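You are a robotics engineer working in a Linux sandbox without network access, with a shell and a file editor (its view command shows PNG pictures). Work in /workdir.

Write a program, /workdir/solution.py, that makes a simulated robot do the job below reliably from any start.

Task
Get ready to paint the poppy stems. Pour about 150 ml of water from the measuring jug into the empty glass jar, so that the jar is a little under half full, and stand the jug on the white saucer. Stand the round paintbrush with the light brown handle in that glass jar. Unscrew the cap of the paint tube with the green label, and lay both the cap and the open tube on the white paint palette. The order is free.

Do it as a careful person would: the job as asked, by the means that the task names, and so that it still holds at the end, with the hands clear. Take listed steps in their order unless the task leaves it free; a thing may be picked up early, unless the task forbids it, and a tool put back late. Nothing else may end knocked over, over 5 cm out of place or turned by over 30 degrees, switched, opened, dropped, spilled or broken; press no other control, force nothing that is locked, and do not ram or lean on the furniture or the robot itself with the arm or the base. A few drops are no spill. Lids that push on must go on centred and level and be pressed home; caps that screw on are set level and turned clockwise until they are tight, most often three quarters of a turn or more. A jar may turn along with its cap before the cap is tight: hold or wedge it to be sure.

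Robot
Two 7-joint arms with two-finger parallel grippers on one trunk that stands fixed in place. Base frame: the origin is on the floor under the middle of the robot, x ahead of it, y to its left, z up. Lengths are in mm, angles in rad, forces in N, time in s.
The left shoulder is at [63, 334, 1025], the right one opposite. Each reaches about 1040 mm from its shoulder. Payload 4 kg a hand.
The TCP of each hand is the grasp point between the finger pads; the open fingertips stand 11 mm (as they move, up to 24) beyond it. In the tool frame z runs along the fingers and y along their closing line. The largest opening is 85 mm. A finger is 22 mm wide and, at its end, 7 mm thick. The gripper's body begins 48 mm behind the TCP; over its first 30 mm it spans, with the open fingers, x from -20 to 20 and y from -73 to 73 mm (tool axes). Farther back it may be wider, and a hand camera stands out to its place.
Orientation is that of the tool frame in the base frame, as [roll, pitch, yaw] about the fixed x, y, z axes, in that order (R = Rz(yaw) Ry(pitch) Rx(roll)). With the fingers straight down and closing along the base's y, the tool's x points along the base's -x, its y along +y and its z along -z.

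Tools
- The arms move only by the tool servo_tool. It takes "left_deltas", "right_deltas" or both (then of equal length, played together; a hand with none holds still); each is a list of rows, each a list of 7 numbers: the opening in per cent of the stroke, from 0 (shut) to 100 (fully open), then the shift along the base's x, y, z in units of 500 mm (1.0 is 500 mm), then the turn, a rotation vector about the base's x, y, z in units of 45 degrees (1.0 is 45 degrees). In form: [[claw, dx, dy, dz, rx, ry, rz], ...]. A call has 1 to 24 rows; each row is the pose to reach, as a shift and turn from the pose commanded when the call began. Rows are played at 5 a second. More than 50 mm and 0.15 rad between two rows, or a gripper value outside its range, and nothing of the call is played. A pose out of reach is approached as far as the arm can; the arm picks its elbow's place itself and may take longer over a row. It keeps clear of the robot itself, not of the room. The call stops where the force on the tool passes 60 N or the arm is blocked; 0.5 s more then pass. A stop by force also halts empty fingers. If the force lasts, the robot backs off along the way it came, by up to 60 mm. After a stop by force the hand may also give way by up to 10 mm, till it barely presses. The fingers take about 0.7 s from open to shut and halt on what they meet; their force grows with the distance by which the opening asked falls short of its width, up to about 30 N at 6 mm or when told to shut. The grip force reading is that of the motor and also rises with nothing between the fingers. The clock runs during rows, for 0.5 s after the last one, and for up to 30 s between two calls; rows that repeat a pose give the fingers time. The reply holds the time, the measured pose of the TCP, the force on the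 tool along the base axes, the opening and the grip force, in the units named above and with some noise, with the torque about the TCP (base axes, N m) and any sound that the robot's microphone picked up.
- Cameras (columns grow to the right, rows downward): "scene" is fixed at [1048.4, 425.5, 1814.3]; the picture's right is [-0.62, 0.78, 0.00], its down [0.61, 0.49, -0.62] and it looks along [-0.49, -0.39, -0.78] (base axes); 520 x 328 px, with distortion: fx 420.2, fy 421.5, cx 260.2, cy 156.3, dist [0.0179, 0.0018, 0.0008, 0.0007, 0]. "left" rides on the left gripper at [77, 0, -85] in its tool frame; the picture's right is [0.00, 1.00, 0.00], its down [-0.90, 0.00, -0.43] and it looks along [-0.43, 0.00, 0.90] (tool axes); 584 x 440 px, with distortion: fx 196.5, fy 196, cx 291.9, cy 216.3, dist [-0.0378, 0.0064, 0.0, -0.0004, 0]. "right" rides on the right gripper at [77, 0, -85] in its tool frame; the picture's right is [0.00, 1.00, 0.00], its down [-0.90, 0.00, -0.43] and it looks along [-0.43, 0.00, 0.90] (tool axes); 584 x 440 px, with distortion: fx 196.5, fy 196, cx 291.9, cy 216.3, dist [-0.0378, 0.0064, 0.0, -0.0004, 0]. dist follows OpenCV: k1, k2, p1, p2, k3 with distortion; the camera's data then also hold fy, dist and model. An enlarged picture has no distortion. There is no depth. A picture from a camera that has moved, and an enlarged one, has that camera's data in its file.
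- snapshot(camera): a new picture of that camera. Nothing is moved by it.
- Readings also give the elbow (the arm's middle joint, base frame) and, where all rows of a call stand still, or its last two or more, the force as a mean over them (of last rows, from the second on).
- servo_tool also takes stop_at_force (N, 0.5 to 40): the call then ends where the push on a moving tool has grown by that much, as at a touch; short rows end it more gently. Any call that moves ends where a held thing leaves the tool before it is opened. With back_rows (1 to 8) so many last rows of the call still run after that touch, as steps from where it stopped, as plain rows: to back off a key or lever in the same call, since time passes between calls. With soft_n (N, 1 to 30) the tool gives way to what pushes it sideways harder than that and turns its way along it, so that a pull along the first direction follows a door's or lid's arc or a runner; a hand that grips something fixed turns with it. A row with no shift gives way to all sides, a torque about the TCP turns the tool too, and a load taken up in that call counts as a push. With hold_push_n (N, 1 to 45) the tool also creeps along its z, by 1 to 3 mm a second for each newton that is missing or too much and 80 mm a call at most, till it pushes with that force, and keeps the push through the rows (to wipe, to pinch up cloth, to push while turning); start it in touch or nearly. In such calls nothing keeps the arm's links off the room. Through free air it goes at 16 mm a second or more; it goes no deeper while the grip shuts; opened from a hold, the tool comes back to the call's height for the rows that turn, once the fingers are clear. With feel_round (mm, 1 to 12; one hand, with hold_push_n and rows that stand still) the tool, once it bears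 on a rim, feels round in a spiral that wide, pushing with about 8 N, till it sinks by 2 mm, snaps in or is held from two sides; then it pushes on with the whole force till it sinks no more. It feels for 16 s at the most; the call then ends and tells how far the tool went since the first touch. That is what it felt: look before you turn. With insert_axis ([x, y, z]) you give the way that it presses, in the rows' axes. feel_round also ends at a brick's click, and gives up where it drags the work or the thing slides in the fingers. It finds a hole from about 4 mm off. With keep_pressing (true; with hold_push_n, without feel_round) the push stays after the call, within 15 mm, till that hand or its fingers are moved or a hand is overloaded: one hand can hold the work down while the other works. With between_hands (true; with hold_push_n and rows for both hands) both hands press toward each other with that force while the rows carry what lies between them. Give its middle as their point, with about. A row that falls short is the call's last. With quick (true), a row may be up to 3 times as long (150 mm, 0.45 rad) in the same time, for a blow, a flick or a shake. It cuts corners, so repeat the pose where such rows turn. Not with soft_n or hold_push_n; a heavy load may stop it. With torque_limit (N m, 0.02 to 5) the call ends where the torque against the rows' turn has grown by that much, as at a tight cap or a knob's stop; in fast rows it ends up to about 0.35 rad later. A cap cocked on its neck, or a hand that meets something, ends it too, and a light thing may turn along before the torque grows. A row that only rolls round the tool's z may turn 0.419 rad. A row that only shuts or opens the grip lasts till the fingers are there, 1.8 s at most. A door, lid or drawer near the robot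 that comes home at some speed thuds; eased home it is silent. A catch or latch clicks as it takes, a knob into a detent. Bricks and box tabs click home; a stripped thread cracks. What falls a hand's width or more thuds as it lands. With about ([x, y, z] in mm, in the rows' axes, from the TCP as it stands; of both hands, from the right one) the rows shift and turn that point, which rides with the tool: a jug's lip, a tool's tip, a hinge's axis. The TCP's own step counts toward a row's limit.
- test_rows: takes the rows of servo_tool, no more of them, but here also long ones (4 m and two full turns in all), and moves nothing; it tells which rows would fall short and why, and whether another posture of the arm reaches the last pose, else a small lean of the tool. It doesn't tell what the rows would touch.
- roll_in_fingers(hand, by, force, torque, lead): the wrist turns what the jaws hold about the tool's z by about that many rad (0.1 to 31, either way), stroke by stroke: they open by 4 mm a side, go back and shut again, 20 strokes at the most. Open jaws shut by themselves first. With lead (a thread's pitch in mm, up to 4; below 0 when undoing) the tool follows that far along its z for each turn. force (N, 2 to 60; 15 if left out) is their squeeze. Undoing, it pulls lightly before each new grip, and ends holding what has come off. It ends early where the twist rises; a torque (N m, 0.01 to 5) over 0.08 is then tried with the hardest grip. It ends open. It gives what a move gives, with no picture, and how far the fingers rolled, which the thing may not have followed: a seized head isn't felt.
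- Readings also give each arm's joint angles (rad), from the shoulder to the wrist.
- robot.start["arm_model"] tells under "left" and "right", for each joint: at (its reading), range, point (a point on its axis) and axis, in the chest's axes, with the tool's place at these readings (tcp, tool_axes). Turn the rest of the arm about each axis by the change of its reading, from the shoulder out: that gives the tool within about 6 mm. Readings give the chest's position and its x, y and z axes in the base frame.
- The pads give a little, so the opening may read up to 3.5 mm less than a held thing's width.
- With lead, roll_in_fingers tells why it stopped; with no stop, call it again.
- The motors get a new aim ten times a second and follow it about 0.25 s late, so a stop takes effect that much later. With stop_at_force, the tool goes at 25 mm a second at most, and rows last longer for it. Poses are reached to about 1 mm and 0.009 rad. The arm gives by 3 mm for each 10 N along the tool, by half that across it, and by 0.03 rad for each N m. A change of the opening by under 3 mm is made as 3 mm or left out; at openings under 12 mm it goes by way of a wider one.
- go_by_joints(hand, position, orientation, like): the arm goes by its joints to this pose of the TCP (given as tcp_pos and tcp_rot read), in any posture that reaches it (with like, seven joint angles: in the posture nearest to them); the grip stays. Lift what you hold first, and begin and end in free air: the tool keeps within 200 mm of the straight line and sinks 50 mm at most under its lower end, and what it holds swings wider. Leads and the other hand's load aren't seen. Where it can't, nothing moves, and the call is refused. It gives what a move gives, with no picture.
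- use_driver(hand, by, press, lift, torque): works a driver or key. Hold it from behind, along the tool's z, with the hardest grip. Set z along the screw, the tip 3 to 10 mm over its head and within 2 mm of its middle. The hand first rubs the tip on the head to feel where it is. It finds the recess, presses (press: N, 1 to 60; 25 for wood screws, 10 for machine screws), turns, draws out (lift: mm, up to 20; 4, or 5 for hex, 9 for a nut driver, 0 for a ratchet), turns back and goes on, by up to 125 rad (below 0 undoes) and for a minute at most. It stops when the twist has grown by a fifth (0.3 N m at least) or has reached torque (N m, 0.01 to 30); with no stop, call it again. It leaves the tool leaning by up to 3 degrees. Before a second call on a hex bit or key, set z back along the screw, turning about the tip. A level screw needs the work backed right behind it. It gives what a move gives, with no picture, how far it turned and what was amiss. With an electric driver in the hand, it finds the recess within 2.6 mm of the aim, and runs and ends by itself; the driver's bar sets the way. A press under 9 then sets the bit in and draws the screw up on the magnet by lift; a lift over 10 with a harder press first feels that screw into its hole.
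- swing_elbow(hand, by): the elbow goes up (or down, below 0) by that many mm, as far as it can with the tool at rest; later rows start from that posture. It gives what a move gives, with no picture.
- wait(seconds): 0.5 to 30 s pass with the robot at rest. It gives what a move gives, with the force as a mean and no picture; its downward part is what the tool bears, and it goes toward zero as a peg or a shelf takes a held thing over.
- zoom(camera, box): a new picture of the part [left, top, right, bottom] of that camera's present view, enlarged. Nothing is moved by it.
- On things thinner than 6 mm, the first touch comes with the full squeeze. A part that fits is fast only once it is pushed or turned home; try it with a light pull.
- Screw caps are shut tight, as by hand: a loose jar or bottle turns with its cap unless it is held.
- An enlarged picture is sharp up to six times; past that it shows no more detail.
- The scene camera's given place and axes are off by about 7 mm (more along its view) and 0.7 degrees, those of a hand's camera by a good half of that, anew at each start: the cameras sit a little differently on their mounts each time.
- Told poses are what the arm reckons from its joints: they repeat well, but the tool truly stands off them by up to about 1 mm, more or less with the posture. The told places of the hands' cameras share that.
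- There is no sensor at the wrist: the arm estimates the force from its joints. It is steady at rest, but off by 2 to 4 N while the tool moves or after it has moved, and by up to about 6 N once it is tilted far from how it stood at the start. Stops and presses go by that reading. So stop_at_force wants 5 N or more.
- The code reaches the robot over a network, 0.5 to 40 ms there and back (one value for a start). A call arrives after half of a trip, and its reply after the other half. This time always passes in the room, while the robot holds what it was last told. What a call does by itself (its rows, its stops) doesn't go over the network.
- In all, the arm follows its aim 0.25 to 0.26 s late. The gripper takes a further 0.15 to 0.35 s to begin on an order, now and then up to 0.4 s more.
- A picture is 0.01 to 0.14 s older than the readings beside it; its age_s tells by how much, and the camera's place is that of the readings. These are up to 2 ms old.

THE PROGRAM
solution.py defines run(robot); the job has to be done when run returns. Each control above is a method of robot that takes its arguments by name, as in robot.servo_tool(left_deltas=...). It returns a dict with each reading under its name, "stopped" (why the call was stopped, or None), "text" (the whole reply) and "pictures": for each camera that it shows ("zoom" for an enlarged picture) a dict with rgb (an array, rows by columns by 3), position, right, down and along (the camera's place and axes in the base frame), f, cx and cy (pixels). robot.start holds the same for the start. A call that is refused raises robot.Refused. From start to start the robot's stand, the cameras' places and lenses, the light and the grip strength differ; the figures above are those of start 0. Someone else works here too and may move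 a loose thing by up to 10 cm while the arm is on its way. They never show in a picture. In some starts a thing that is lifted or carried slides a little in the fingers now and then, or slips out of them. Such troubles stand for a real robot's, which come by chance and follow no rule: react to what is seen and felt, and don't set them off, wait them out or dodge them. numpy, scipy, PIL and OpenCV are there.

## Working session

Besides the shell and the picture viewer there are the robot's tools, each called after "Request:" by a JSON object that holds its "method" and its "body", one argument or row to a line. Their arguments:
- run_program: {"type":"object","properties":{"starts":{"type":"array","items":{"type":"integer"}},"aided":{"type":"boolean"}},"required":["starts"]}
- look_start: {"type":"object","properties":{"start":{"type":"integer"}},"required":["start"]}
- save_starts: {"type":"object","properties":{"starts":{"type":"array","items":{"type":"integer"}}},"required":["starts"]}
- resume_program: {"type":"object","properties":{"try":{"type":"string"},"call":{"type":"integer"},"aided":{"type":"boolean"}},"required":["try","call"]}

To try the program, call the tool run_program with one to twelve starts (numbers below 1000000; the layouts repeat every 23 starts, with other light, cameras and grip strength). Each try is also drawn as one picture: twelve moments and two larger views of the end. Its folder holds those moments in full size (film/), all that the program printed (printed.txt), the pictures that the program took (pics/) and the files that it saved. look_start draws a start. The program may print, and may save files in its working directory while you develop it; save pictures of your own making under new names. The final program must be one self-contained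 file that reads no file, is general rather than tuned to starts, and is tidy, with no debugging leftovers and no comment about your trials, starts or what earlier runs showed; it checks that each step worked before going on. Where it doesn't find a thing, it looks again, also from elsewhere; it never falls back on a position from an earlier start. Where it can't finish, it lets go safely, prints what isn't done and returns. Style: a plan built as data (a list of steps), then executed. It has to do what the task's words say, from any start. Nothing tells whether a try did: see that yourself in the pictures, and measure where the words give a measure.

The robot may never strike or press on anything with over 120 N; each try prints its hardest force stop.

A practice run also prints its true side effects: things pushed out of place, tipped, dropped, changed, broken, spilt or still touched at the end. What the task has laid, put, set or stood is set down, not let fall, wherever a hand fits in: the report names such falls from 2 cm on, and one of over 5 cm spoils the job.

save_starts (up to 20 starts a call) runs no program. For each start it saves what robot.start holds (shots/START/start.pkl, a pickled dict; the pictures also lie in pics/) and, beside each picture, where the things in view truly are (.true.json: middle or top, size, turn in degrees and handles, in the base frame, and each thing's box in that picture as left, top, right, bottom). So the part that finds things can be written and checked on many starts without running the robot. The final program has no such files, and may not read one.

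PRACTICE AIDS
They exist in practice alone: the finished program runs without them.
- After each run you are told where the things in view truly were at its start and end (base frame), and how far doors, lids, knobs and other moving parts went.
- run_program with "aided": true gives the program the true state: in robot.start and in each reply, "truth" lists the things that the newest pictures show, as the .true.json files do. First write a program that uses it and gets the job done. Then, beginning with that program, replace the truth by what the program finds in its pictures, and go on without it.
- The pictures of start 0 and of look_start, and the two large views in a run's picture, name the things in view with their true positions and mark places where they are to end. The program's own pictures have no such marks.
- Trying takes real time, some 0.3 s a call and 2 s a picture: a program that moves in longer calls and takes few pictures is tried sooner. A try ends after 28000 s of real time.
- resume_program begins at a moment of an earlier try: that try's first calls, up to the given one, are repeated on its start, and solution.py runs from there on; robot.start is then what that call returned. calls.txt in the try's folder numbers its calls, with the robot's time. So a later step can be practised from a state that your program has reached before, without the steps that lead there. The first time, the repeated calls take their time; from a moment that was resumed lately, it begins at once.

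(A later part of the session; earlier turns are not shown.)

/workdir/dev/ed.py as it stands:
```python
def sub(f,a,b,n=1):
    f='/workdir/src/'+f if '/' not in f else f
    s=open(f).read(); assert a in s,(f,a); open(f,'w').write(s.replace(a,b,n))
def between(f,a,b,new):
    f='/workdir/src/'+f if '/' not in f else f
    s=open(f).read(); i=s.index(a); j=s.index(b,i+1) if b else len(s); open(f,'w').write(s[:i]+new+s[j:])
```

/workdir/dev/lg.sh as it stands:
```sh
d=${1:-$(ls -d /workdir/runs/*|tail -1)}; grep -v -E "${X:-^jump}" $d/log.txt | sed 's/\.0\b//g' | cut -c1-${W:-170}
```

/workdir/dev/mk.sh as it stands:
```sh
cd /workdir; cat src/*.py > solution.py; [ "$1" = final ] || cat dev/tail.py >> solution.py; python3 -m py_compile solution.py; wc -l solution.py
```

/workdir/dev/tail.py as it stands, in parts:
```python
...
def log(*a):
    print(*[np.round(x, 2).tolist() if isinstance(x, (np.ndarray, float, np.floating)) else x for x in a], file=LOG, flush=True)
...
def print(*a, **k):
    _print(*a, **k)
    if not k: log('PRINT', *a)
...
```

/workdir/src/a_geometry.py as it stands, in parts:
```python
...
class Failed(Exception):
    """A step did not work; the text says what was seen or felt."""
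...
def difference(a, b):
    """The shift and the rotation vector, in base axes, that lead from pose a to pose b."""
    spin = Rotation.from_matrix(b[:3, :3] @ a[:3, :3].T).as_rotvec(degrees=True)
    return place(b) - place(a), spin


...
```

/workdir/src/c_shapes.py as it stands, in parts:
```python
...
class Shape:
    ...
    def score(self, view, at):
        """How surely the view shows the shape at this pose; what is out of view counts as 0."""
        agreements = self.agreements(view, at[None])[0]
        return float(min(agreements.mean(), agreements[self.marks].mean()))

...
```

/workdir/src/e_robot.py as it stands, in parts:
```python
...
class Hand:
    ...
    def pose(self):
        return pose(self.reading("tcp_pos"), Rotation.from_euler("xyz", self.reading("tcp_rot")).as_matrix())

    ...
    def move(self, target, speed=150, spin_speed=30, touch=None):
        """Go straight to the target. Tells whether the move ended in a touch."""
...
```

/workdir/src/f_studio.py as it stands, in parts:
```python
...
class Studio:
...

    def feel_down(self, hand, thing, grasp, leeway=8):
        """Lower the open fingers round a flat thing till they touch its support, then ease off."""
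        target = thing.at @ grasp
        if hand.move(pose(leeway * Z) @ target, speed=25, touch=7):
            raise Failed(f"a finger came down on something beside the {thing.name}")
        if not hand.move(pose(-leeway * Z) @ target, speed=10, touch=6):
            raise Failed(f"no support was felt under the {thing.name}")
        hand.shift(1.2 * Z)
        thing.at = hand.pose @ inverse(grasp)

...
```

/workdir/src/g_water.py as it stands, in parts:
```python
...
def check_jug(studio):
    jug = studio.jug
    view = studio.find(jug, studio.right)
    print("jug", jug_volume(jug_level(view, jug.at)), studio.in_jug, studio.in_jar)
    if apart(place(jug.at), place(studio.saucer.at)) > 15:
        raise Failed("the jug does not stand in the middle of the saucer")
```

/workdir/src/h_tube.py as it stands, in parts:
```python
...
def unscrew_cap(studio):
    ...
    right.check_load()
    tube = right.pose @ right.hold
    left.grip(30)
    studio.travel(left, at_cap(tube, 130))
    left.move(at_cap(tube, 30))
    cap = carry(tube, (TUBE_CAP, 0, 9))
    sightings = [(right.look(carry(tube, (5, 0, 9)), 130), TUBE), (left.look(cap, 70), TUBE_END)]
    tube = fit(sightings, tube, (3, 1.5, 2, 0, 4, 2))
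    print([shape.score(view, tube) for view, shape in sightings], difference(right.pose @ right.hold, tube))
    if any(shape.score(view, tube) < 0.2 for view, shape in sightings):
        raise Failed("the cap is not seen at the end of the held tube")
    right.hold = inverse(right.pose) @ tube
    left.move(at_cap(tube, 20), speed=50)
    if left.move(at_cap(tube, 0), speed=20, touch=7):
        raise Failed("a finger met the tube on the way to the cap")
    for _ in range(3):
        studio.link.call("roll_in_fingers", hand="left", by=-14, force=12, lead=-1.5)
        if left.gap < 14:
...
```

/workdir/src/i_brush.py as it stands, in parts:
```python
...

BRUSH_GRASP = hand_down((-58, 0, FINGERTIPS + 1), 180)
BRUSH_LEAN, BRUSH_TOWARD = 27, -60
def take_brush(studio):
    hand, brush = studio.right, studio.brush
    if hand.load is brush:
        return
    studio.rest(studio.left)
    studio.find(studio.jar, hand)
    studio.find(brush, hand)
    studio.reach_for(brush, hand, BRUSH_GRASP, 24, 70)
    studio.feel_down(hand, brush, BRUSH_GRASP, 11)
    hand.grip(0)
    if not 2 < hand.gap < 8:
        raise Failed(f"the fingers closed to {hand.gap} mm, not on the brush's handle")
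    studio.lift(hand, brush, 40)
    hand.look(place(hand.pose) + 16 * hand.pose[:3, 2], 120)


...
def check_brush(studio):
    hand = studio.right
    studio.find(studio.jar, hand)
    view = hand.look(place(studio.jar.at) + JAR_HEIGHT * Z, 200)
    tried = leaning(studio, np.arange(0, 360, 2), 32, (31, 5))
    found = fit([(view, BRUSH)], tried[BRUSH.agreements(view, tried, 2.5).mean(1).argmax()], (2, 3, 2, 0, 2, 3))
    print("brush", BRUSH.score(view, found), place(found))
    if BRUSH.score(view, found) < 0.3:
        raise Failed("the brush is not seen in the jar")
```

Request:
{"method": "run_program", "body": {
  "starts": [14,15,16,17,18,19],
  "aided": true
}}

```text
start 14: the program ran to its end; ended at 469 s after 179 calls; force stops 0; side effects: none; picture: runs/033_start14/film.png
truly, at the start (base frame, mm): measuring jug middle [530.0, -345.0, 822.0], turned -90.0 degrees; glass jar middle [590.0, -210.0, 802.0], turned -90.0 degrees; saucer middle [730.0, -460.0, 760.0], turned -90.0 degrees; round paintbrush middle [528.0, -76.0, 769.0], turned 168.0 degrees; sap green paint tube middle [461.0, -193.0, 757.0], turned 1.0 degrees; paint palette middle [467.0, 316.0, 765.0], turned -84.0 degrees; poppy page middle [539.0, 19.0, 765.0], turned to -0.0 degrees (shut 0.0, open 160.0); sketchbook middle [533.0, 30.0, 761.0], turned -61.0 degrees; violet paint tube middle [712.0, 125.0, 760.0], turned 6.0 degrees; terracotta water pot middle [695.0, 230.0, 795.0], turned -90.0 degrees; cobalt blue paint tube middle [739.0, 128.0, 765.0], turned -41.0 degrees; mauve paint tube middle [748.0, 105.0, 767.0], turned -51.0 degrees; orange paint tube middle [737.0, 55.0, 754.0], turned -82.0 degrees; tube cap middle [754.0, 83.0, 760.0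], turned 97.0 degrees; wooden paint box middle [749.0, 124.0, 765.0], turned -84.0 degrees; lemon yellow paint tube middle [752.0, 44.0, 757.0], turned -80.0 degrees
truly, at the end (base frame, mm): measuring jug middle [718.0, -449.0, 834.0], turned 136.0 degrees; glass jar middle [590.0, -210.0, 802.0], turned -90.0 degrees; saucer middle [729.0, -459.0, 760.0], turned -89.0 degrees; round paintbrush middle [594.0, -219.0, 825.0], turned -137.0 degrees; sap green paint tube middle [526.0, 263.0, 768.0], turned -37.0 degrees; paint palette middle [467.0, 316.0, 765.0], turned -84.0 degrees; tube cap middle [521.0, 361.0, 766.0], turned 89.0 degrees; palette lid middle [466.0, 312.0, 754.0], turned -84.0 degrees; pencil sketch middle [514.0, 591.0, 750.0], its own corners [[397.0, 730.0, 751.0], [422.0, 434.0, 750.0], [631.0, 452.0, 750.0], [606.0, 748.0, 750.0]], 100% lying open; poppy study card middle [700.0, -280.0, 750.0], turned -86.0 degrees
truly, parts that move: poppy page turns from 0 (shut) to 160 (open) degrees: -0 at the start, -0 to -0 on the way, -0 at the end; brass hook turns from 0 (shut) to 80 (open) degrees: 80 at the start, 80 to 80 on the way, 80 at the end; bamboo slats turns from 62 (shut) to 0 (open) degrees: 62.3 at the start, 62.3 to 62.3 on the way, 62.3 at the end; bamboo slats turns from 115 (shut) to 0 (open) degrees: 115.5 at the start, 115.5 to 115.5 on the way, 115.5 at the end; bamboo slats turns from 30 (shut) to 0 (open) degrees: 2.3 at the start, 2.3 to 2.3 on the way, 2.3 at the end; bamboo slats turns from 62 (shut) to 0 (open) degrees: 62.3 at the start, 62.3 to 62.3 on the way, 62.3 at the end; bamboo slats turns from 30 (shut) to 0 (open) degrees: -0 at the start, -0 to -0 on the way, -0 at the end; bamboo slats turns from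 30 (shut) to 0 (open) degrees: 0 at the start, 0 to 0 on the way, 0 at the end
jug 187.68774042639865 205.0892627525669 150.08958902525237
[0.5607121586799622, 0.6741616725921631] (array([-0.11353915,  1.08877666,  1.64348642]), array([-0.03097814, -1.33051584,  1.89586884]))
take_brush: no support was felt under the paintbrush
brush 0.5756586194038391 [ 594.17849472 -220.27951886  812.54350117]
All done.

start 15: the program ran to its end; ended at 488 s after 182 calls; force stops 0; side effects: none; picture: runs/033_start15/film.png
truly, at the start (base frame, mm): measuring jug middle [530.0, -295.0, 822.0], turned -90.0 degrees; glass jar middle [590.0, -160.0, 802.0], turned -90.0 degrees; saucer middle [730.0, -410.0, 760.0], turned -90.0 degrees; round paintbrush middle [528.0, -26.0, 769.0], turned 168.0 degrees; sap green paint tube middle [461.0, -143.0, 757.0], turned 1.0 degrees; paint palette middle [467.0, 366.0, 765.0], turned -84.0 degrees; poppy page middle [539.0, 69.0, 765.0], turned to -0.0 degrees (shut 0.0, open 160.0); sketchbook middle [533.0, 80.0, 761.0], turned -61.0 degrees; poppy study card middle [700.0, -230.0, 750.0], turned -86.0 degrees
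truly, at the end (base frame, mm): measuring jug middle [718.0, -397.0, 835.0], turned 139.0 degrees; glass jar middle [590.0, -160.0, 802.0], turned -90.0 degrees; saucer middle [729.0, -410.0, 760.0], turned -90.0 degrees; round paintbrush middle [528.0, -26.0, 770.0], turned 168.0 degrees; sap green paint tube middle [527.0, 306.0, 768.0], turned -35.0 degrees; paint palette middle [467.0, 366.0, 765.0], turned -84.0 degrees; tube cap middle [525.0, 404.0, 766.0], turned 90.0 degrees; palette lid middle [466.0, 362.0, 754.0], turned -84.0 degrees; pencil sketch middle [514.0, 641.0, 750.0], its own corners [[397.0, 780.0, 751.0], [422.0, 484.0, 750.0], [631.0, 502.0, 750.0], [606.0, 798.0, 750.0]], 100% lying open; terracotta water pot middle [695.0, 280.0, 795.0], turned -90.0 degrees
truly, parts that move: poppy page turns from 0 (shut) to 160 (open) degrees: -0 at the start, -0 to -0 on the way, -0 at the end; bamboo slats turns from 62 (shut) to 0 (open) degrees: 62.3 at the start, 62.3 to 62.3 on the way, 62.3 at the end; bamboo slats turns from 115 (shut) to 0 (open) degrees: 115.5 at the start, 115.5 to 115.5 on the way, 115.5 at the end; bamboo slats turns from 30 (shut) to 0 (open) degrees: 2.3 at the start, 2.3 to 2.3 on the way, 2.3 at the end; bamboo slats turns from 30 (shut) to 0 (open) degrees: -0 at the start, -0 to -0 on the way, -0 at the end; bamboo slats turns from 30 (shut) to 0 (open) degrees: 0 at the start, 0 to 0 on the way, 0 at the end; bamboo slats turns from 34 (shut) to 0 (open) degrees: 33.7 at the start, 33.7 to 33.7 on the way, 33.7 at the end
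jug 156.40710078197887 193.24408031827454 157.78649102654737
[0.5556822419166565, 0.6380616426467896] (array([-0.35418888,  0.68597301,  0.34133807]), array([-1.3651941 , -0.15787221,  0.11890466]))
take_brush: no support was felt under the paintbrush
take_brush: no support was felt under the paintbrush
take_brush: no support was felt under the paintbrush
take_brush: no support was felt under the paintbrush
Not done: the brush stands in the jar

start 16: the program ran to its end; ended at 491 s after 184 calls; force stops 0; side effects: none; picture: runs/033_start16/film.png
truly, at the start (base frame, mm): measuring jug middle [530.0, -345.0, 822.0], turned -90.0 degrees; glass jar middle [590.0, -210.0, 802.0], turned -90.0 degrees; saucer middle [730.0, -460.0, 760.0], turned -90.0 degrees; round paintbrush middle [528.0, -76.0, 769.0], turned 168.0 degrees; sap green paint tube middle [461.0, -193.0, 757.0], turned 1.0 degrees; paint palette middle [467.0, 316.0, 765.0], turned -84.0 degrees; poppy page middle [539.0, 19.0, 765.0], turned to -0.0 degrees (shut 0.0, open 160.0); sketchbook middle [533.0, 30.0, 761.0], turned -61.0 degrees; tube cap middle [460.0, -154.0, 759.0], turned 1.0 degrees; violet paint tube middle [712.0, 125.0, 760.0], turned 6.0 degrees; orange paint tube middle [737.0, 55.0, 754.0], turned -82.0 degrees; mauve paint tube middle [748.0, 105.0, 767.0], turned -51.0 degrees; lemon yellow paint tube middle [752.0, 44.0, 757.0], turned -80.0 degrees; cobalt blue paint tube middle [739.0, 128.0, 765.0], turned -41.0 degrees; tube cap middle [754.0, 83.0, 760.0], turned 97.0 degrees; deep yellow paint tube middle [757.0, 27.0, 755.0], turned -75.0 degrees
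truly, at the end (base frame, mm): measuring jug middle [718.0, -450.0, 834.0], turned 136.0 degrees; glass jar middle [590.0, -210.0, 802.0], turned -90.0 degrees; saucer middle [729.0, -460.0, 760.0], turned -90.0 degrees; round paintbrush middle [528.0, -76.0, 770.0], turned 168.0 degrees; sap green paint tube middle [526.0, 259.0, 768.0], turned -38.0 degrees; paint palette middle [467.0, 316.0, 765.0], turned -84.0 degrees; tube cap middle [522.0, 354.0, 766.0], turned 91.0 degrees; palette lid middle [466.0, 312.0, 754.0], turned -84.0 degrees; pencil sketch middle [514.0, 591.0, 750.0], its own corners [[397.0, 730.0, 751.0], [422.0, 434.0, 750.0], [631.0, 452.0, 750.0], [606.0, 748.0, 750.0]], 100% lying open; poppy study card middle [700.0, -280.0, 750.0], turned -86.0 degrees
truly, parts that move: poppy page turns from 0 (shut) to 160 (open) degrees: -0 at the start, -0 to -0 on the way, -0 at the end; brass hook turns from 0 (shut) to 80 (open) degrees: 80 at the start, 80 to 80 on the way, 80 at the end; bamboo slats turns from 115 (shut) to 0 (open) degrees: 115.5 at the start, 115.5 to 115.5 on the way, 115.5 at the end; bamboo slats turns from 62 (shut) to 0 (open) degrees: 62.3 at the start, 62.3 to 62.3 on the way, 62.3 at the end; bamboo slats turns from 30 (shut) to 0 (open) degrees: 2.3 at the start, 2.3 to 2.3 on the way, 2.3 at the end; bamboo slats turns from 62 (shut) to 0 (open) degrees: 62.3 at the start, 62.3 to 62.3 on the way, 62.3 at the end; bamboo slats turns from 30 (shut) to 0 (open) degrees: -0 at the start, -0 to -0 on the way, -0 at the end; bamboo slats turns from 30 (shut) to 0 (open) degrees: 0 at the start, 0 to 0 on the way, 0 at the end
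jug 183.28402111732294 202.64000646087737 148.16536352492864
[0.4603714644908905, 0.6308968663215637] (array([0.9779206 , 0.49976793, 0.05798833]), array([-1.77464688, -1.85167994,  2.75478132]))
take_brush: no support was felt under the paintbrush
take_brush: no support was felt under the paintbrush
take_brush: no support was felt under the paintbrush
take_brush: no support was felt under the paintbrush
Not done: the brush stands in the jar

start 17: the program ran to its end; ended at 494 s after 184 calls; force stops 0; side effects: none; picture: runs/033_start17/film.png
truly, at the start (base frame, mm): measuring jug middle [530.0, -295.0, 822.0], turned -90.0 degrees; glass jar middle [590.0, -160.0, 802.0], turned -90.0 degrees; saucer middle [730.0, -410.0, 760.0], turned -90.0 degrees; round paintbrush middle [528.0, -26.0, 769.0], turned 168.0 degrees; sap green paint tube middle [461.0, -143.0, 757.0], turned 1.0 degrees; paint palette middle [467.0, 366.0, 765.0], turned -84.0 degrees; tube cap middle [460.0, -104.0, 759.0], turned 1.0 degrees; poppy page middle [539.0, 69.0, 765.0], turned to -0.0 degrees (shut 0.0, open 160.0)
truly, at the end (base frame, mm): measuring jug middle [719.0, -398.0, 835.0], turned 134.0 degrees; glass jar middle [590.0, -160.0, 802.0], turned -90.0 degrees; saucer middle [731.0, -411.0, 760.0], turned -91.0 degrees; round paintbrush middle [528.0, -26.0, 769.0], turned 168.0 degrees; sap green paint tube middle [526.0, 306.0, 768.0], turned -34.0 degrees; paint palette middle [467.0, 366.0, 765.0], turned -84.0 degrees; tube cap middle [520.0, 403.0, 766.0], turned 90.0 degrees; palette lid middle [466.0, 362.0, 754.0], turned -84.0 degrees; pencil sketch middle [514.0, 641.0, 750.0], its own corners [[397.0, 780.0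, 751.0], [422.0, 484.0, 750.0], [631.0, 502.0, 750.0], [606.0, 798.0, 750.0]], 100% lying open; terracotta water pot middle [695.0, 280.0, 795.0], turned -90.0 degrees
truly, parts that move: poppy page turns from 0 (shut) to 160 (open) degrees: -0 at the start, -0 to -0 on the way, -0 at the end; wooden paint box lid turns from 0 (shut) to 112 (open) degrees: 112 at the start, 112 to 112 on the way, 112 at the end; bamboo slats turns from 62 (shut) to 0 (open) degrees: 62.3 at the start, 62.3 to 62.3 on the way, 62.3 at the end; bamboo slats turns from 115 (shut) to 0 (open) degrees: 115.5 at the start, 115.5 to 115.5 on the way, 115.5 at the end; bamboo slats turns from 30 (shut) to 0 (open) degrees: 2.3 at the start, 2.3 to 2.3 on the way, 2.3 at the end; bamboo slats turns from 30 (shut) to 0 (open) degrees: -0 at the start, -0 to -0 on the way, -0 at the end; bamboo slats turns from 62 (shut) to 0 (open) degrees: 62.3 at the start, 62.3 to 62.3 on the way, 62.3 at the end; bamboo slats turns from 30 (shut) to 0 (open) degrees: 0 at the start, 0 to 0 on the way, 0 at the end
jug 144.1084050452715 199.29535510645985 146.24113802460488
[0.4391632378101349, 0.6531155705451965] (array([0.47792429, 1.13458572, 2.03405035]), array([-1.70628502, -2.44608236,  3.56508117]))
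take_brush: no support was felt under the paintbrush
take_brush: no support was felt under the paintbrush
take_brush: no support was felt under the paintbrush
take_brush: no support was felt under the paintbrush
Not done: the brush stands in the jar

start 18: the program ran to its end; ended at 495 s after 188 calls; force stops 0; side effects: none; picture: runs/033_start18/film.png
truly, at the start (base frame, mm): measuring jug middle [530.0, -295.0, 822.0], turned -90.0 degrees; glass jar middle [590.0, -160.0, 802.0], turned -90.0 degrees; saucer middle [730.0, -410.0, 760.0], turned -90.0 degrees; round paintbrush middle [528.0, -26.0, 769.0], turned 168.0 degrees; sap green paint tube middle [461.0, -143.0, 757.0], turned 1.0 degrees; paint palette middle [467.0, 366.0, 765.0], turned -84.0 degrees; poppy page middle [539.0, 69.0, 765.0], turned to -0.0 degrees (shut 0.0, open 160.0); sketchbook middle [533.0, 80.0, 761.0], turned -61.0 degrees; tube cap middle [460.0, -104.0, 759.0], turned 1.0 degrees; violet paint tube middle [712.0, 175.0, 760.0], turned 6.0 degrees; terracotta water pot middle [695.0, 280.0, 795.0], turned -90.0 degrees; palette lid middle [466.0, 362.0, 754.0], turned -84.0 degrees; orange paint tube middle [737.0, 105.0, 754.0], turned -82.0 degrees; mauve paint tube middle [748.0, 155.0, 767.0], turned -51.0 degrees; cobalt blue paint tube middle [739.0, 178.0, 765.0], turned -41.0 degrees; lemon yellow paint tube middle [752.0, 94.0, 757.0], turned -80.0 degrees
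truly, at the end (base frame, mm): measuring jug middle [720.0, -398.0, 834.0], turned 136.0 degrees; glass jar middle [590.0, -160.0, 802.0], turned -90.0 degrees; saucer middle [730.0, -410.0, 760.0], turned -90.0 degrees; round paintbrush middle [528.0, -25.0, 770.0], turned 168.0 degrees; sap green paint tube middle [529.0, 307.0, 768.0], turned -38.0 degrees; paint palette middle [467.0, 366.0, 765.0], turned -84.0 degrees; tube cap middle [522.0, 405.0, 766.0], turned 90.0 degrees; palette lid middle [466.0, 362.0, 754.0], turned -84.0 degrees; pencil sketch middle [514.0, 641.0, 750.0], its own corners [[397.0, 780.0, 751.0], [422.0, 484.0, 750.0], [631.0, 502.0, 750.0], [606.0, 798.0, 750.0]], 100% lying open; terracotta water pot middle [695.0, 280.0, 795.0], turned -90.0 degrees
truly, parts that move: poppy page turns from 0 (shut) to 160 (open) degrees: -0 at the start, -0 to -0 on the way, -0 at the end; wooden paint box lid turns from 0 (shut) to 112 (open) degrees: 112 at the start, 112 to 112 on the way, 112 at the end; bamboo slats turns from 62 (shut) to 0 (open) degrees: 62.3 at the start, 62.3 to 62.3 on the way, 62.3 at the end; bamboo slats turns from 115 (shut) to 0 (open) degrees: 115.5 at the start, 115.5 to 115.5 on the way, 115.5 at the end; bamboo slats turns from 30 (shut) to 0 (open) degrees: 2.3 at the start, 2.3 to 2.3 on the way, 2.3 at the end; bamboo slats turns from 30 (shut) to 0 (open) degrees: -0 at the start, -0 to -0 on the way, -0 at the end; bamboo slats turns from 30 (shut) to 0 (open) degrees: 0 at the start, 0 to 0 on the way, 0 at the end
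jug 206.0111805068022 201.54525656339945 152.0138145255761
[0.6460462808609009, 0.4942028522491455] (array([-0.03904553,  0.76394561,  2.16979779]), array([-0.25425094,  1.1652658 , -1.64791223]))
take_brush: no support was felt under the paintbrush
take_brush: no support was felt under the paintbrush
take_brush: no support was felt under the paintbrush
take_brush: no support was felt under the paintbrush
Not done: the brush stands in the jar

start 19: the program ran to its end; ended at 493 s after 184 calls; force stops 0; side effects: none; picture: runs/033_start19/film.png
truly, at the start (base frame, mm): measuring jug middle [530.0, -295.0, 822.0], turned -90.0 degrees; glass jar middle [590.0, -160.0, 802.0], turned -90.0 degrees; saucer middle [730.0, -410.0, 760.0], turned -90.0 degrees; round paintbrush middle [528.0, -26.0, 769.0], turned 168.0 degrees; sap green paint tube middle [461.0, -143.0, 757.0], turned 1.0 degrees; paint palette middle [467.0, 366.0, 765.0], turned -84.0 degrees; poppy page middle [539.0, 69.0, 765.0], turned to -0.0 degrees (shut 0.0, open 160.0); sketchbook middle [533.0, 80.0, 761.0], turned -61.0 degrees; tube cap middle [460.0, -104.0, 759.0], turned 1.0 degrees; violet paint tube middle [712.0, 175.0, 760.0], turned 6.0 degrees; orange paint tube middle [737.0, 105.0, 754.0], turned -82.0 degrees; palette lid middle [466.0, 362.0, 754.0], turned -84.0 degrees; terracotta water pot middle [695.0, 280.0, 795.0], turned -90.0 degrees; mauve paint tube middle [748.0, 155.0, 767.0], turned -51.0 degrees; cobalt blue paint tube middle [739.0, 178.0, 765.0], turned -41.0 degrees; lemon yellow paint tube middle [752.0, 94.0, 757.0], turned -80.0 degrees
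truly, at the end (base frame, mm): measuring jug middle [716.0, -398.0, 835.0], turned 137.0 degrees; glass jar middle [590.0, -160.0, 802.0], turned -90.0 degrees; saucer middle [730.0, -410.0, 760.0], turned -90.0 degrees; round paintbrush middle [528.0, -26.0, 770.0], turned 168.0 degrees; sap green paint tube middle [528.0, 306.0, 768.0], turned -37.0 degrees; paint palette middle [467.0, 366.0, 765.0], turned -84.0 degrees; tube cap middle [521.0, 404.0, 766.0], turned 90.0 degrees; palette lid middle [466.0, 362.0, 754.0], turned -84.0 degrees; pencil sketch middle [514.0, 641.0, 750.0], its own corners [[397.0, 780.0, 751.0], [422.0, 484.0, 750.0], [631.0, 502.0, 750.0], [606.0, 798.0, 750.0]], 100% lying open; terracotta water pot middle [695.0, 280.0, 795.0], turned -90.0 degrees
truly, parts that move: poppy page turns from 0 (shut) to 160 (open) degrees: -0 at the start, -0 to -0 on the way, -0 at the end; brass hook turns from 0 (shut) to 80 (open) degrees: 80 at the start, 80 to 80 on the way, 80 at the end; bamboo slats turns from 62 (shut) to 0 (open) degrees: 62.3 at the start, 62.3 to 62.3 on the way, 62.3 at the end; bamboo slats turns from 115 (shut) to 0 (open) degrees: 115.5 at the start, 115.5 to 115.5 on the way, 115.5 at the end; bamboo slats turns from 30 (shut) to 0 (open) degrees: 2.3 at the start, 2.3 to 2.3 on the way, 2.3 at the end; bamboo slats turns from 30 (shut) to 0 (open) degrees: -0 at the start, -0 to -0 on the way, -0 at the end; bamboo slats turns from 30 (shut) to 0 (open) degrees: 0 at the start, 0 to 0 on the way, 0 at the end
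jug 153.9115115665526 194.0418699543946 152.0138145255761
[0.7200629115104675, 0.5713199377059937] (array([0.59351819, 0.97039687, 3.32121601]), array([-0.22328236, -0.89244299,  1.27133777]))
take_brush: no support was felt under the paintbrush
take_brush: no support was felt under the paintbrush
take_brush: no support was felt under the paintbrush
take_brush: no support was felt under the paintbrush
Not done: the brush stands in the jar
```

```bash
cd /workdir && bash dev/lg.sh runs/033_start14; grep -h -E "MOVED|inhand|SOUND|REFUSED|BLOB" runs/033_start1[5-9]/log.txt | sed 's/\.0\b//g' | cut -c1-130; grep -h paintbrush runs/033_start15/log.txt | head -4
```

```text
look_round 0 cpu 0
take_jug 71.6 cpu 33
  see 010_take_jug_r saucer True 0.7 shift 1.1 err [-0.2 -0.7  1. ] 0
  see 011_take_jug_r glass jar True 0.78 shift 0.4 err [0.3 0.4 1. ] 0
  see 012_take_jug_r measuring jug True 0.49 shift 1 err [-0.6 -0.4  1. ] -0.3
  see 013_take_jug_r measuring jug True 0.45 shift 0.6 err [-1.1  0.3  1. ] -0
  grip right 0 48.7 41
  inhand 119.2 g jug [-0, -63, 52] z 858 -90 0 gap 48.7 41.6
bring_jug_to_jar 119.2 cpu 34
  see 014_bring_jug_to_jar_l glass jar True 0.54 shift 2.5 err [2.7 1.1 1. ] 0
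  see 015_bring_jug_to_jar_l glass jar True 0.55 shift 2.4 err [2.6 0.9 1. ] 0
pour 131.1 cpu 34
  level 016_pour_l None 0
  see 017_pour_l glass jar True 0.52 shift 2.4 err [2.5 1.  1. ] 0
  level 018_pour_l 15.5 48.11
  see 019_pour_l glass jar True 0.53 shift 2.5 err [2.7 1.  1. ] 0
  level 020_pour_l 29 100.06
  see 021_pour_l glass jar True 0.53 shift 2.4 err [2.6 1.  1. ] 0
  level 022_pour_l 42 150.09
take_jug 173.4 cpu 35
stand_jug 173.4 cpu 35
  see 023_stand_jug_r saucer True 0.32 shift 1 err [-0.6  0.2  1. ] 0
  stop 195.6 in row 9 (right hand): the force on the tool changed [674.7, -405.6, 886.6]
check_jug 200.1 cpu 35
  see 024_check_jug_r measuring jug True 0.49 shift 2 err [-1.6  0.3 13.2] 0.1
PRINT jug 187.69 205.09 150.09
take_tube 206.7 cpu 36
  see 025_take_tube_r paint tube True 0.72 shift 1.3 err [ 1.4 -0.4  3.5] 0.1
  see 026_take_tube_r paint tube True 0.71 shift 1.2 err [ 2.5 -0.8  3.5] 0.4
  stop 225.6 in row 9 (right hand): the force on the tool changed [462.3, -183.2, 775.6]
  pinch 1.5 19.7 5.1
  inhand 230.7  tube [-16, -0, 18] z 795 2 87 gap 19.7 3.9
unscrew_cap 230.7 cpu 36
PRINT [0.5607121586799622, 0.6741616725921631] (array([-0.11353915,  1.08877666,  1.64348642]), array([-0.03097814, -1.33051584,  1.89586884]))
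  roll ]|fingers rolled: -11.345|strokes: 4|stopped: it has come off its thread and is still held gaps 12.5 19.7 4
  inhand 301.4 e cap [-1, -0, 18] z 963 -57 56 gap 12.5 41.7
take_cap 303.8 cpu 36
lay_cap 303.8 cpu 36
  see 029_lay_cap_l palette True 0.37 shift 0.7 err [-3.7  0.2  1. ] -0.1
  see 030_lay_cap_l palette True 0.18 shift 6.3 err [2.5 0.9 1. ] -0.2
  stop 322.3 in row 9 (left hand): the force on the tool changed  [521.2, 360.4, 785.4]
check_cap 326.6 cpu 37
  see 031_check_cap_l cap True 0.76 shift 1.3 err [-1.8 -0.   3.1] -0
take_tube 330.7 cpu 37
lay_tube 330.7 cpu 37
  see 032_lay_tube_r palette True 0.4 shift 6.4 err [2.4 2.2 1. ] -0.3
  inhand 351.6  tube [-16, -1, 13] z 768 -37 87 gap 20 3.6
  stop 351.6 in row 10 (right hand): the force on the tool change [532, 269.2, 787.1]
check_tube 356 cpu 38
  see 033_check_tube_l paint tube True 0.66 shift 4.4 err [ 0.7 -0.1 14.4] 0.1
take_brush 367.1 cpu 38
  see 034_take_brush_r glass jar True 0.78 shift 0.3 err [0.6 0.5 1. ] 0
  see 035_take_brush_r paintbrush True 0.73 shift 0.4 err [ 1.7 -0.7 19.8] -0.1
  see 036_take_brush_r paintbrush True 0.73 shift 0.8 err [ 1.  -0.3 19.9] -0.1
PRINT take_brush: no support was felt under the paintbrush
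take_brush 394.2 cpu 39
  see 037_take_brush_r glass jar True 0.78 shift 0.3 err [0.3 0.4 1. ] 0
  see 038_take_brush_r paintbrush True 0.73 shift 0.4 err [ 2.1 -0.5 21.2] -0.1
  see 039_take_brush_r paintbrush True 0.73 shift 0.9 err [ 1.2 -0.4 20.5] -0.1
  stop 421.2 in row 13 (right hand): the force on the tool change [516.5, -130.7, 787.5]
  grip right 0 4.9 38.4
  inhand 425.7 brush [-56, 0, 19] z 810 168 90 gap 4.9 38.3
stand_brush 425.7 cpu 39
MOVED 447.7 round paintbrush [594, -216, 832] -150 -> [594, -219, 825] -137 32 tcp [338, -166, 912] [598, -223, 890]
check_brush 459 cpu 40
  see 044_check_brush_r glass jar True 0.75 shift 0.2 err [0.5 0.4 1. ] 0
PRINT brush 0.58 [594.18, -220.28, 812.54]
clear_hands 467.5 cpu 40
PRINT All done.
  inhand 119.7 g jug [0, -61, 52] z 858 -90 2 gap 48.8 35.8
  inhand 146.5 g jug [-1, -60, 58] z 906 -74 60 gap 48.4 34
  inhand 226.1  tube [-16, 1, 18] z 794 1 87 gap 20 3.6
  inhand 296 e cap [2, -0, 16] z 963 -55 57 gap 12.3 36.8
MOVED 319.8 tube cap [523, 404, 771] 90 -> [525, 404, 766] 90 0 tcp [521, 405, 786] [520, 2, 943]
  inhand 333.8  tube [-17, 0, 16] z 943 2 57 gap 19.6 3.7
  inhand 346.9  tube [-15, -0, 13] z 768 -35 87 gap 20 2.8
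  inhand 119 g jug [-0, -62, 52] z 859 -90 0 gap 48.7 38.3
  inhand 231.7  tube [-16, -0, 19] z 794 1 87 gap 19.9 4.8
  inhand 301.9 e cap [1, 0, 18] z 963 -55 56 gap 12.3 38.7
  inhand 352.6  tube [-15, -1, 15] z 768 -37 87 gap 19.9 3.9
  inhand 119.4 g jug [-0, -62, 54] z 857 -91 0 gap 48.9 21
  inhand 188.7 g jug [-1, -60, 57] z 853 -175 3 gap 48.3 20.1
  inhand 231.5  tube [-14, -1, 18] z 795 3 87 gap 20.1 3.9
  inhand 302.2 e cap [0, 1, 18] z 963 -54 58 gap 12.9 21.8
  inhand 353.5  tube [-15, -0, 15] z 768 -35 87 gap 20.1 3
  inhand 118.7 g jug [1, -61, 52] z 857 -90 1 gap 48.8 43.4
  inhand 235.2  tube [-17, -0, 18] z 794 0 87 gap 19.5 5.3
  inhand 305.2 e cap [-0, -0, 19] z 963 -58 56 gap 12.5 43.6
  inhand 355.1  tube [-15, 0, 13] z 768 -38 87 gap 20 5.3
  inhand 118.6 g jug [0, -62, 54] z 857 -90 0 gap 48.6 22.3
  inhand 187.7 g jug [0, -60, 58] z 853 -173 3 gap 48.3 21
  inhand 230.3  tube [-16, -0, 18] z 795 2 87 gap 20.1 2.8
  inhand 301.4 e cap [-1, -0, 19] z 966 -56 57 gap 12.5 22.1
  inhand 352.8  tube [-14, -0, 14] z 768 -37 87 gap 20.1 2.5
  see 033_take_brush_r paintbrush True 0.72 shift 0.9 err [ 0.7  1.  19.5] -0.1
  see 034_take_brush_r paintbrush True 0.72 shift 1.8 err [-1.1  1.  20. ] -0.1
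PRINT take_brush: no support was felt under the paintbrush
  see 036_take_brush_r paintbrush True 0.72 shift 0.2 err [ 0.5  1.  18.6] -0.1
```

```bash
cd /workdir && python3 - <<'EOF'
exec(open('/workdir/dev/ed.py').read())
sub('f_studio.py','def feel_down(self, hand, thing, grasp, leeway=8):','def feel_down(self, hand, thing, grasp):')
sub('f_studio.py','''        if hand.move(pose(leeway * Z) @ target, speed=25, touch=7):
            raise Failed(f"a finger came down on something beside the {thing.name}")
        if not hand.move(pose(-leeway * Z) @ target, speed=10, touch=6):''','''        if hand.move(pose(6 * Z) @ target, speed=25, touch=7):
            raise Failed(f"a finger came down on something beside the {thing.name}")
        if not hand.move(pose(-24 * Z) @ target, speed=10, touch=6):''')
sub('i_brush.py','BRUSH_GRASP, 11)','BRUSH_GRASP)')
sub('i_brush.py','FINGERTIPS + 1), 180','FINGERTIPS), 180')
sub('h_tube.py','''    print([shape.score(view, tube) for view, shape in sightings], difference(right.pose @ right.hold, tube))
''','''    log("  tubefit", np.array([shape.score(view, tube) for view, shape in sightings]), *difference(right.pose @ right.hold, tube))
''')
sub('g_water.py','print("jug", ','log("  jug", ')
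sub('i_brush.py','print("brush", ','log("  brush", ')
EOF
bash dev/mk.sh
cat > dev/sm.sh <<'EOF'
# summary of unusual things in the newest batch
n=${1:-$(ls /workdir/runs|tail -1|cut -c1-3)}
python3 - $n <<'PY'
import sys,glob,re
for d in sorted(glob.glob(f'/workdir/runs/{sys.argv[1]}_*')):
    L=[re.sub(r'\.0\b','',l.rstrip()) for l in open(d+'/log.txt')]
    lv=[l.split()[-1] for l in L if l.startswith('  level')]
    pin=[l.split()[-1] for l in L if l.startswith('  pinch')]
    print(d.split('_')[-1],'ml',' '.join(lv),'| pinch',' '.join(pin),'|',' '.join(l.split()[1] for l in L if l.startswith('  brush')))
    last={}
    for l in L:
        if l.startswith('  inhand'):
            m=re.match(r'  inhand \S+ (.{5}) \[(.*?)\]',l); p=[float(x) for x in m[2].split(',')]
            if m[1] in last and max(abs(a-b) for a,b in zip(p,last[m[1]]))>5.5: print('    ',l[:100],'from',last[m[1]])
            last[m[1]]=p
        elif re.match(r'MOVED|REFUSED|BLOB|  SOUND|PRINT',l) and 'All done' not in l and not (l.startswith('MOVED') and ('paintbrush' in l and ', 82' in l or 'tube cap' in l and ', 766]' in l)) or ' False ' in l: print('    ',l[:150])
PY
EOF
```

```text
1279 solution.py
```

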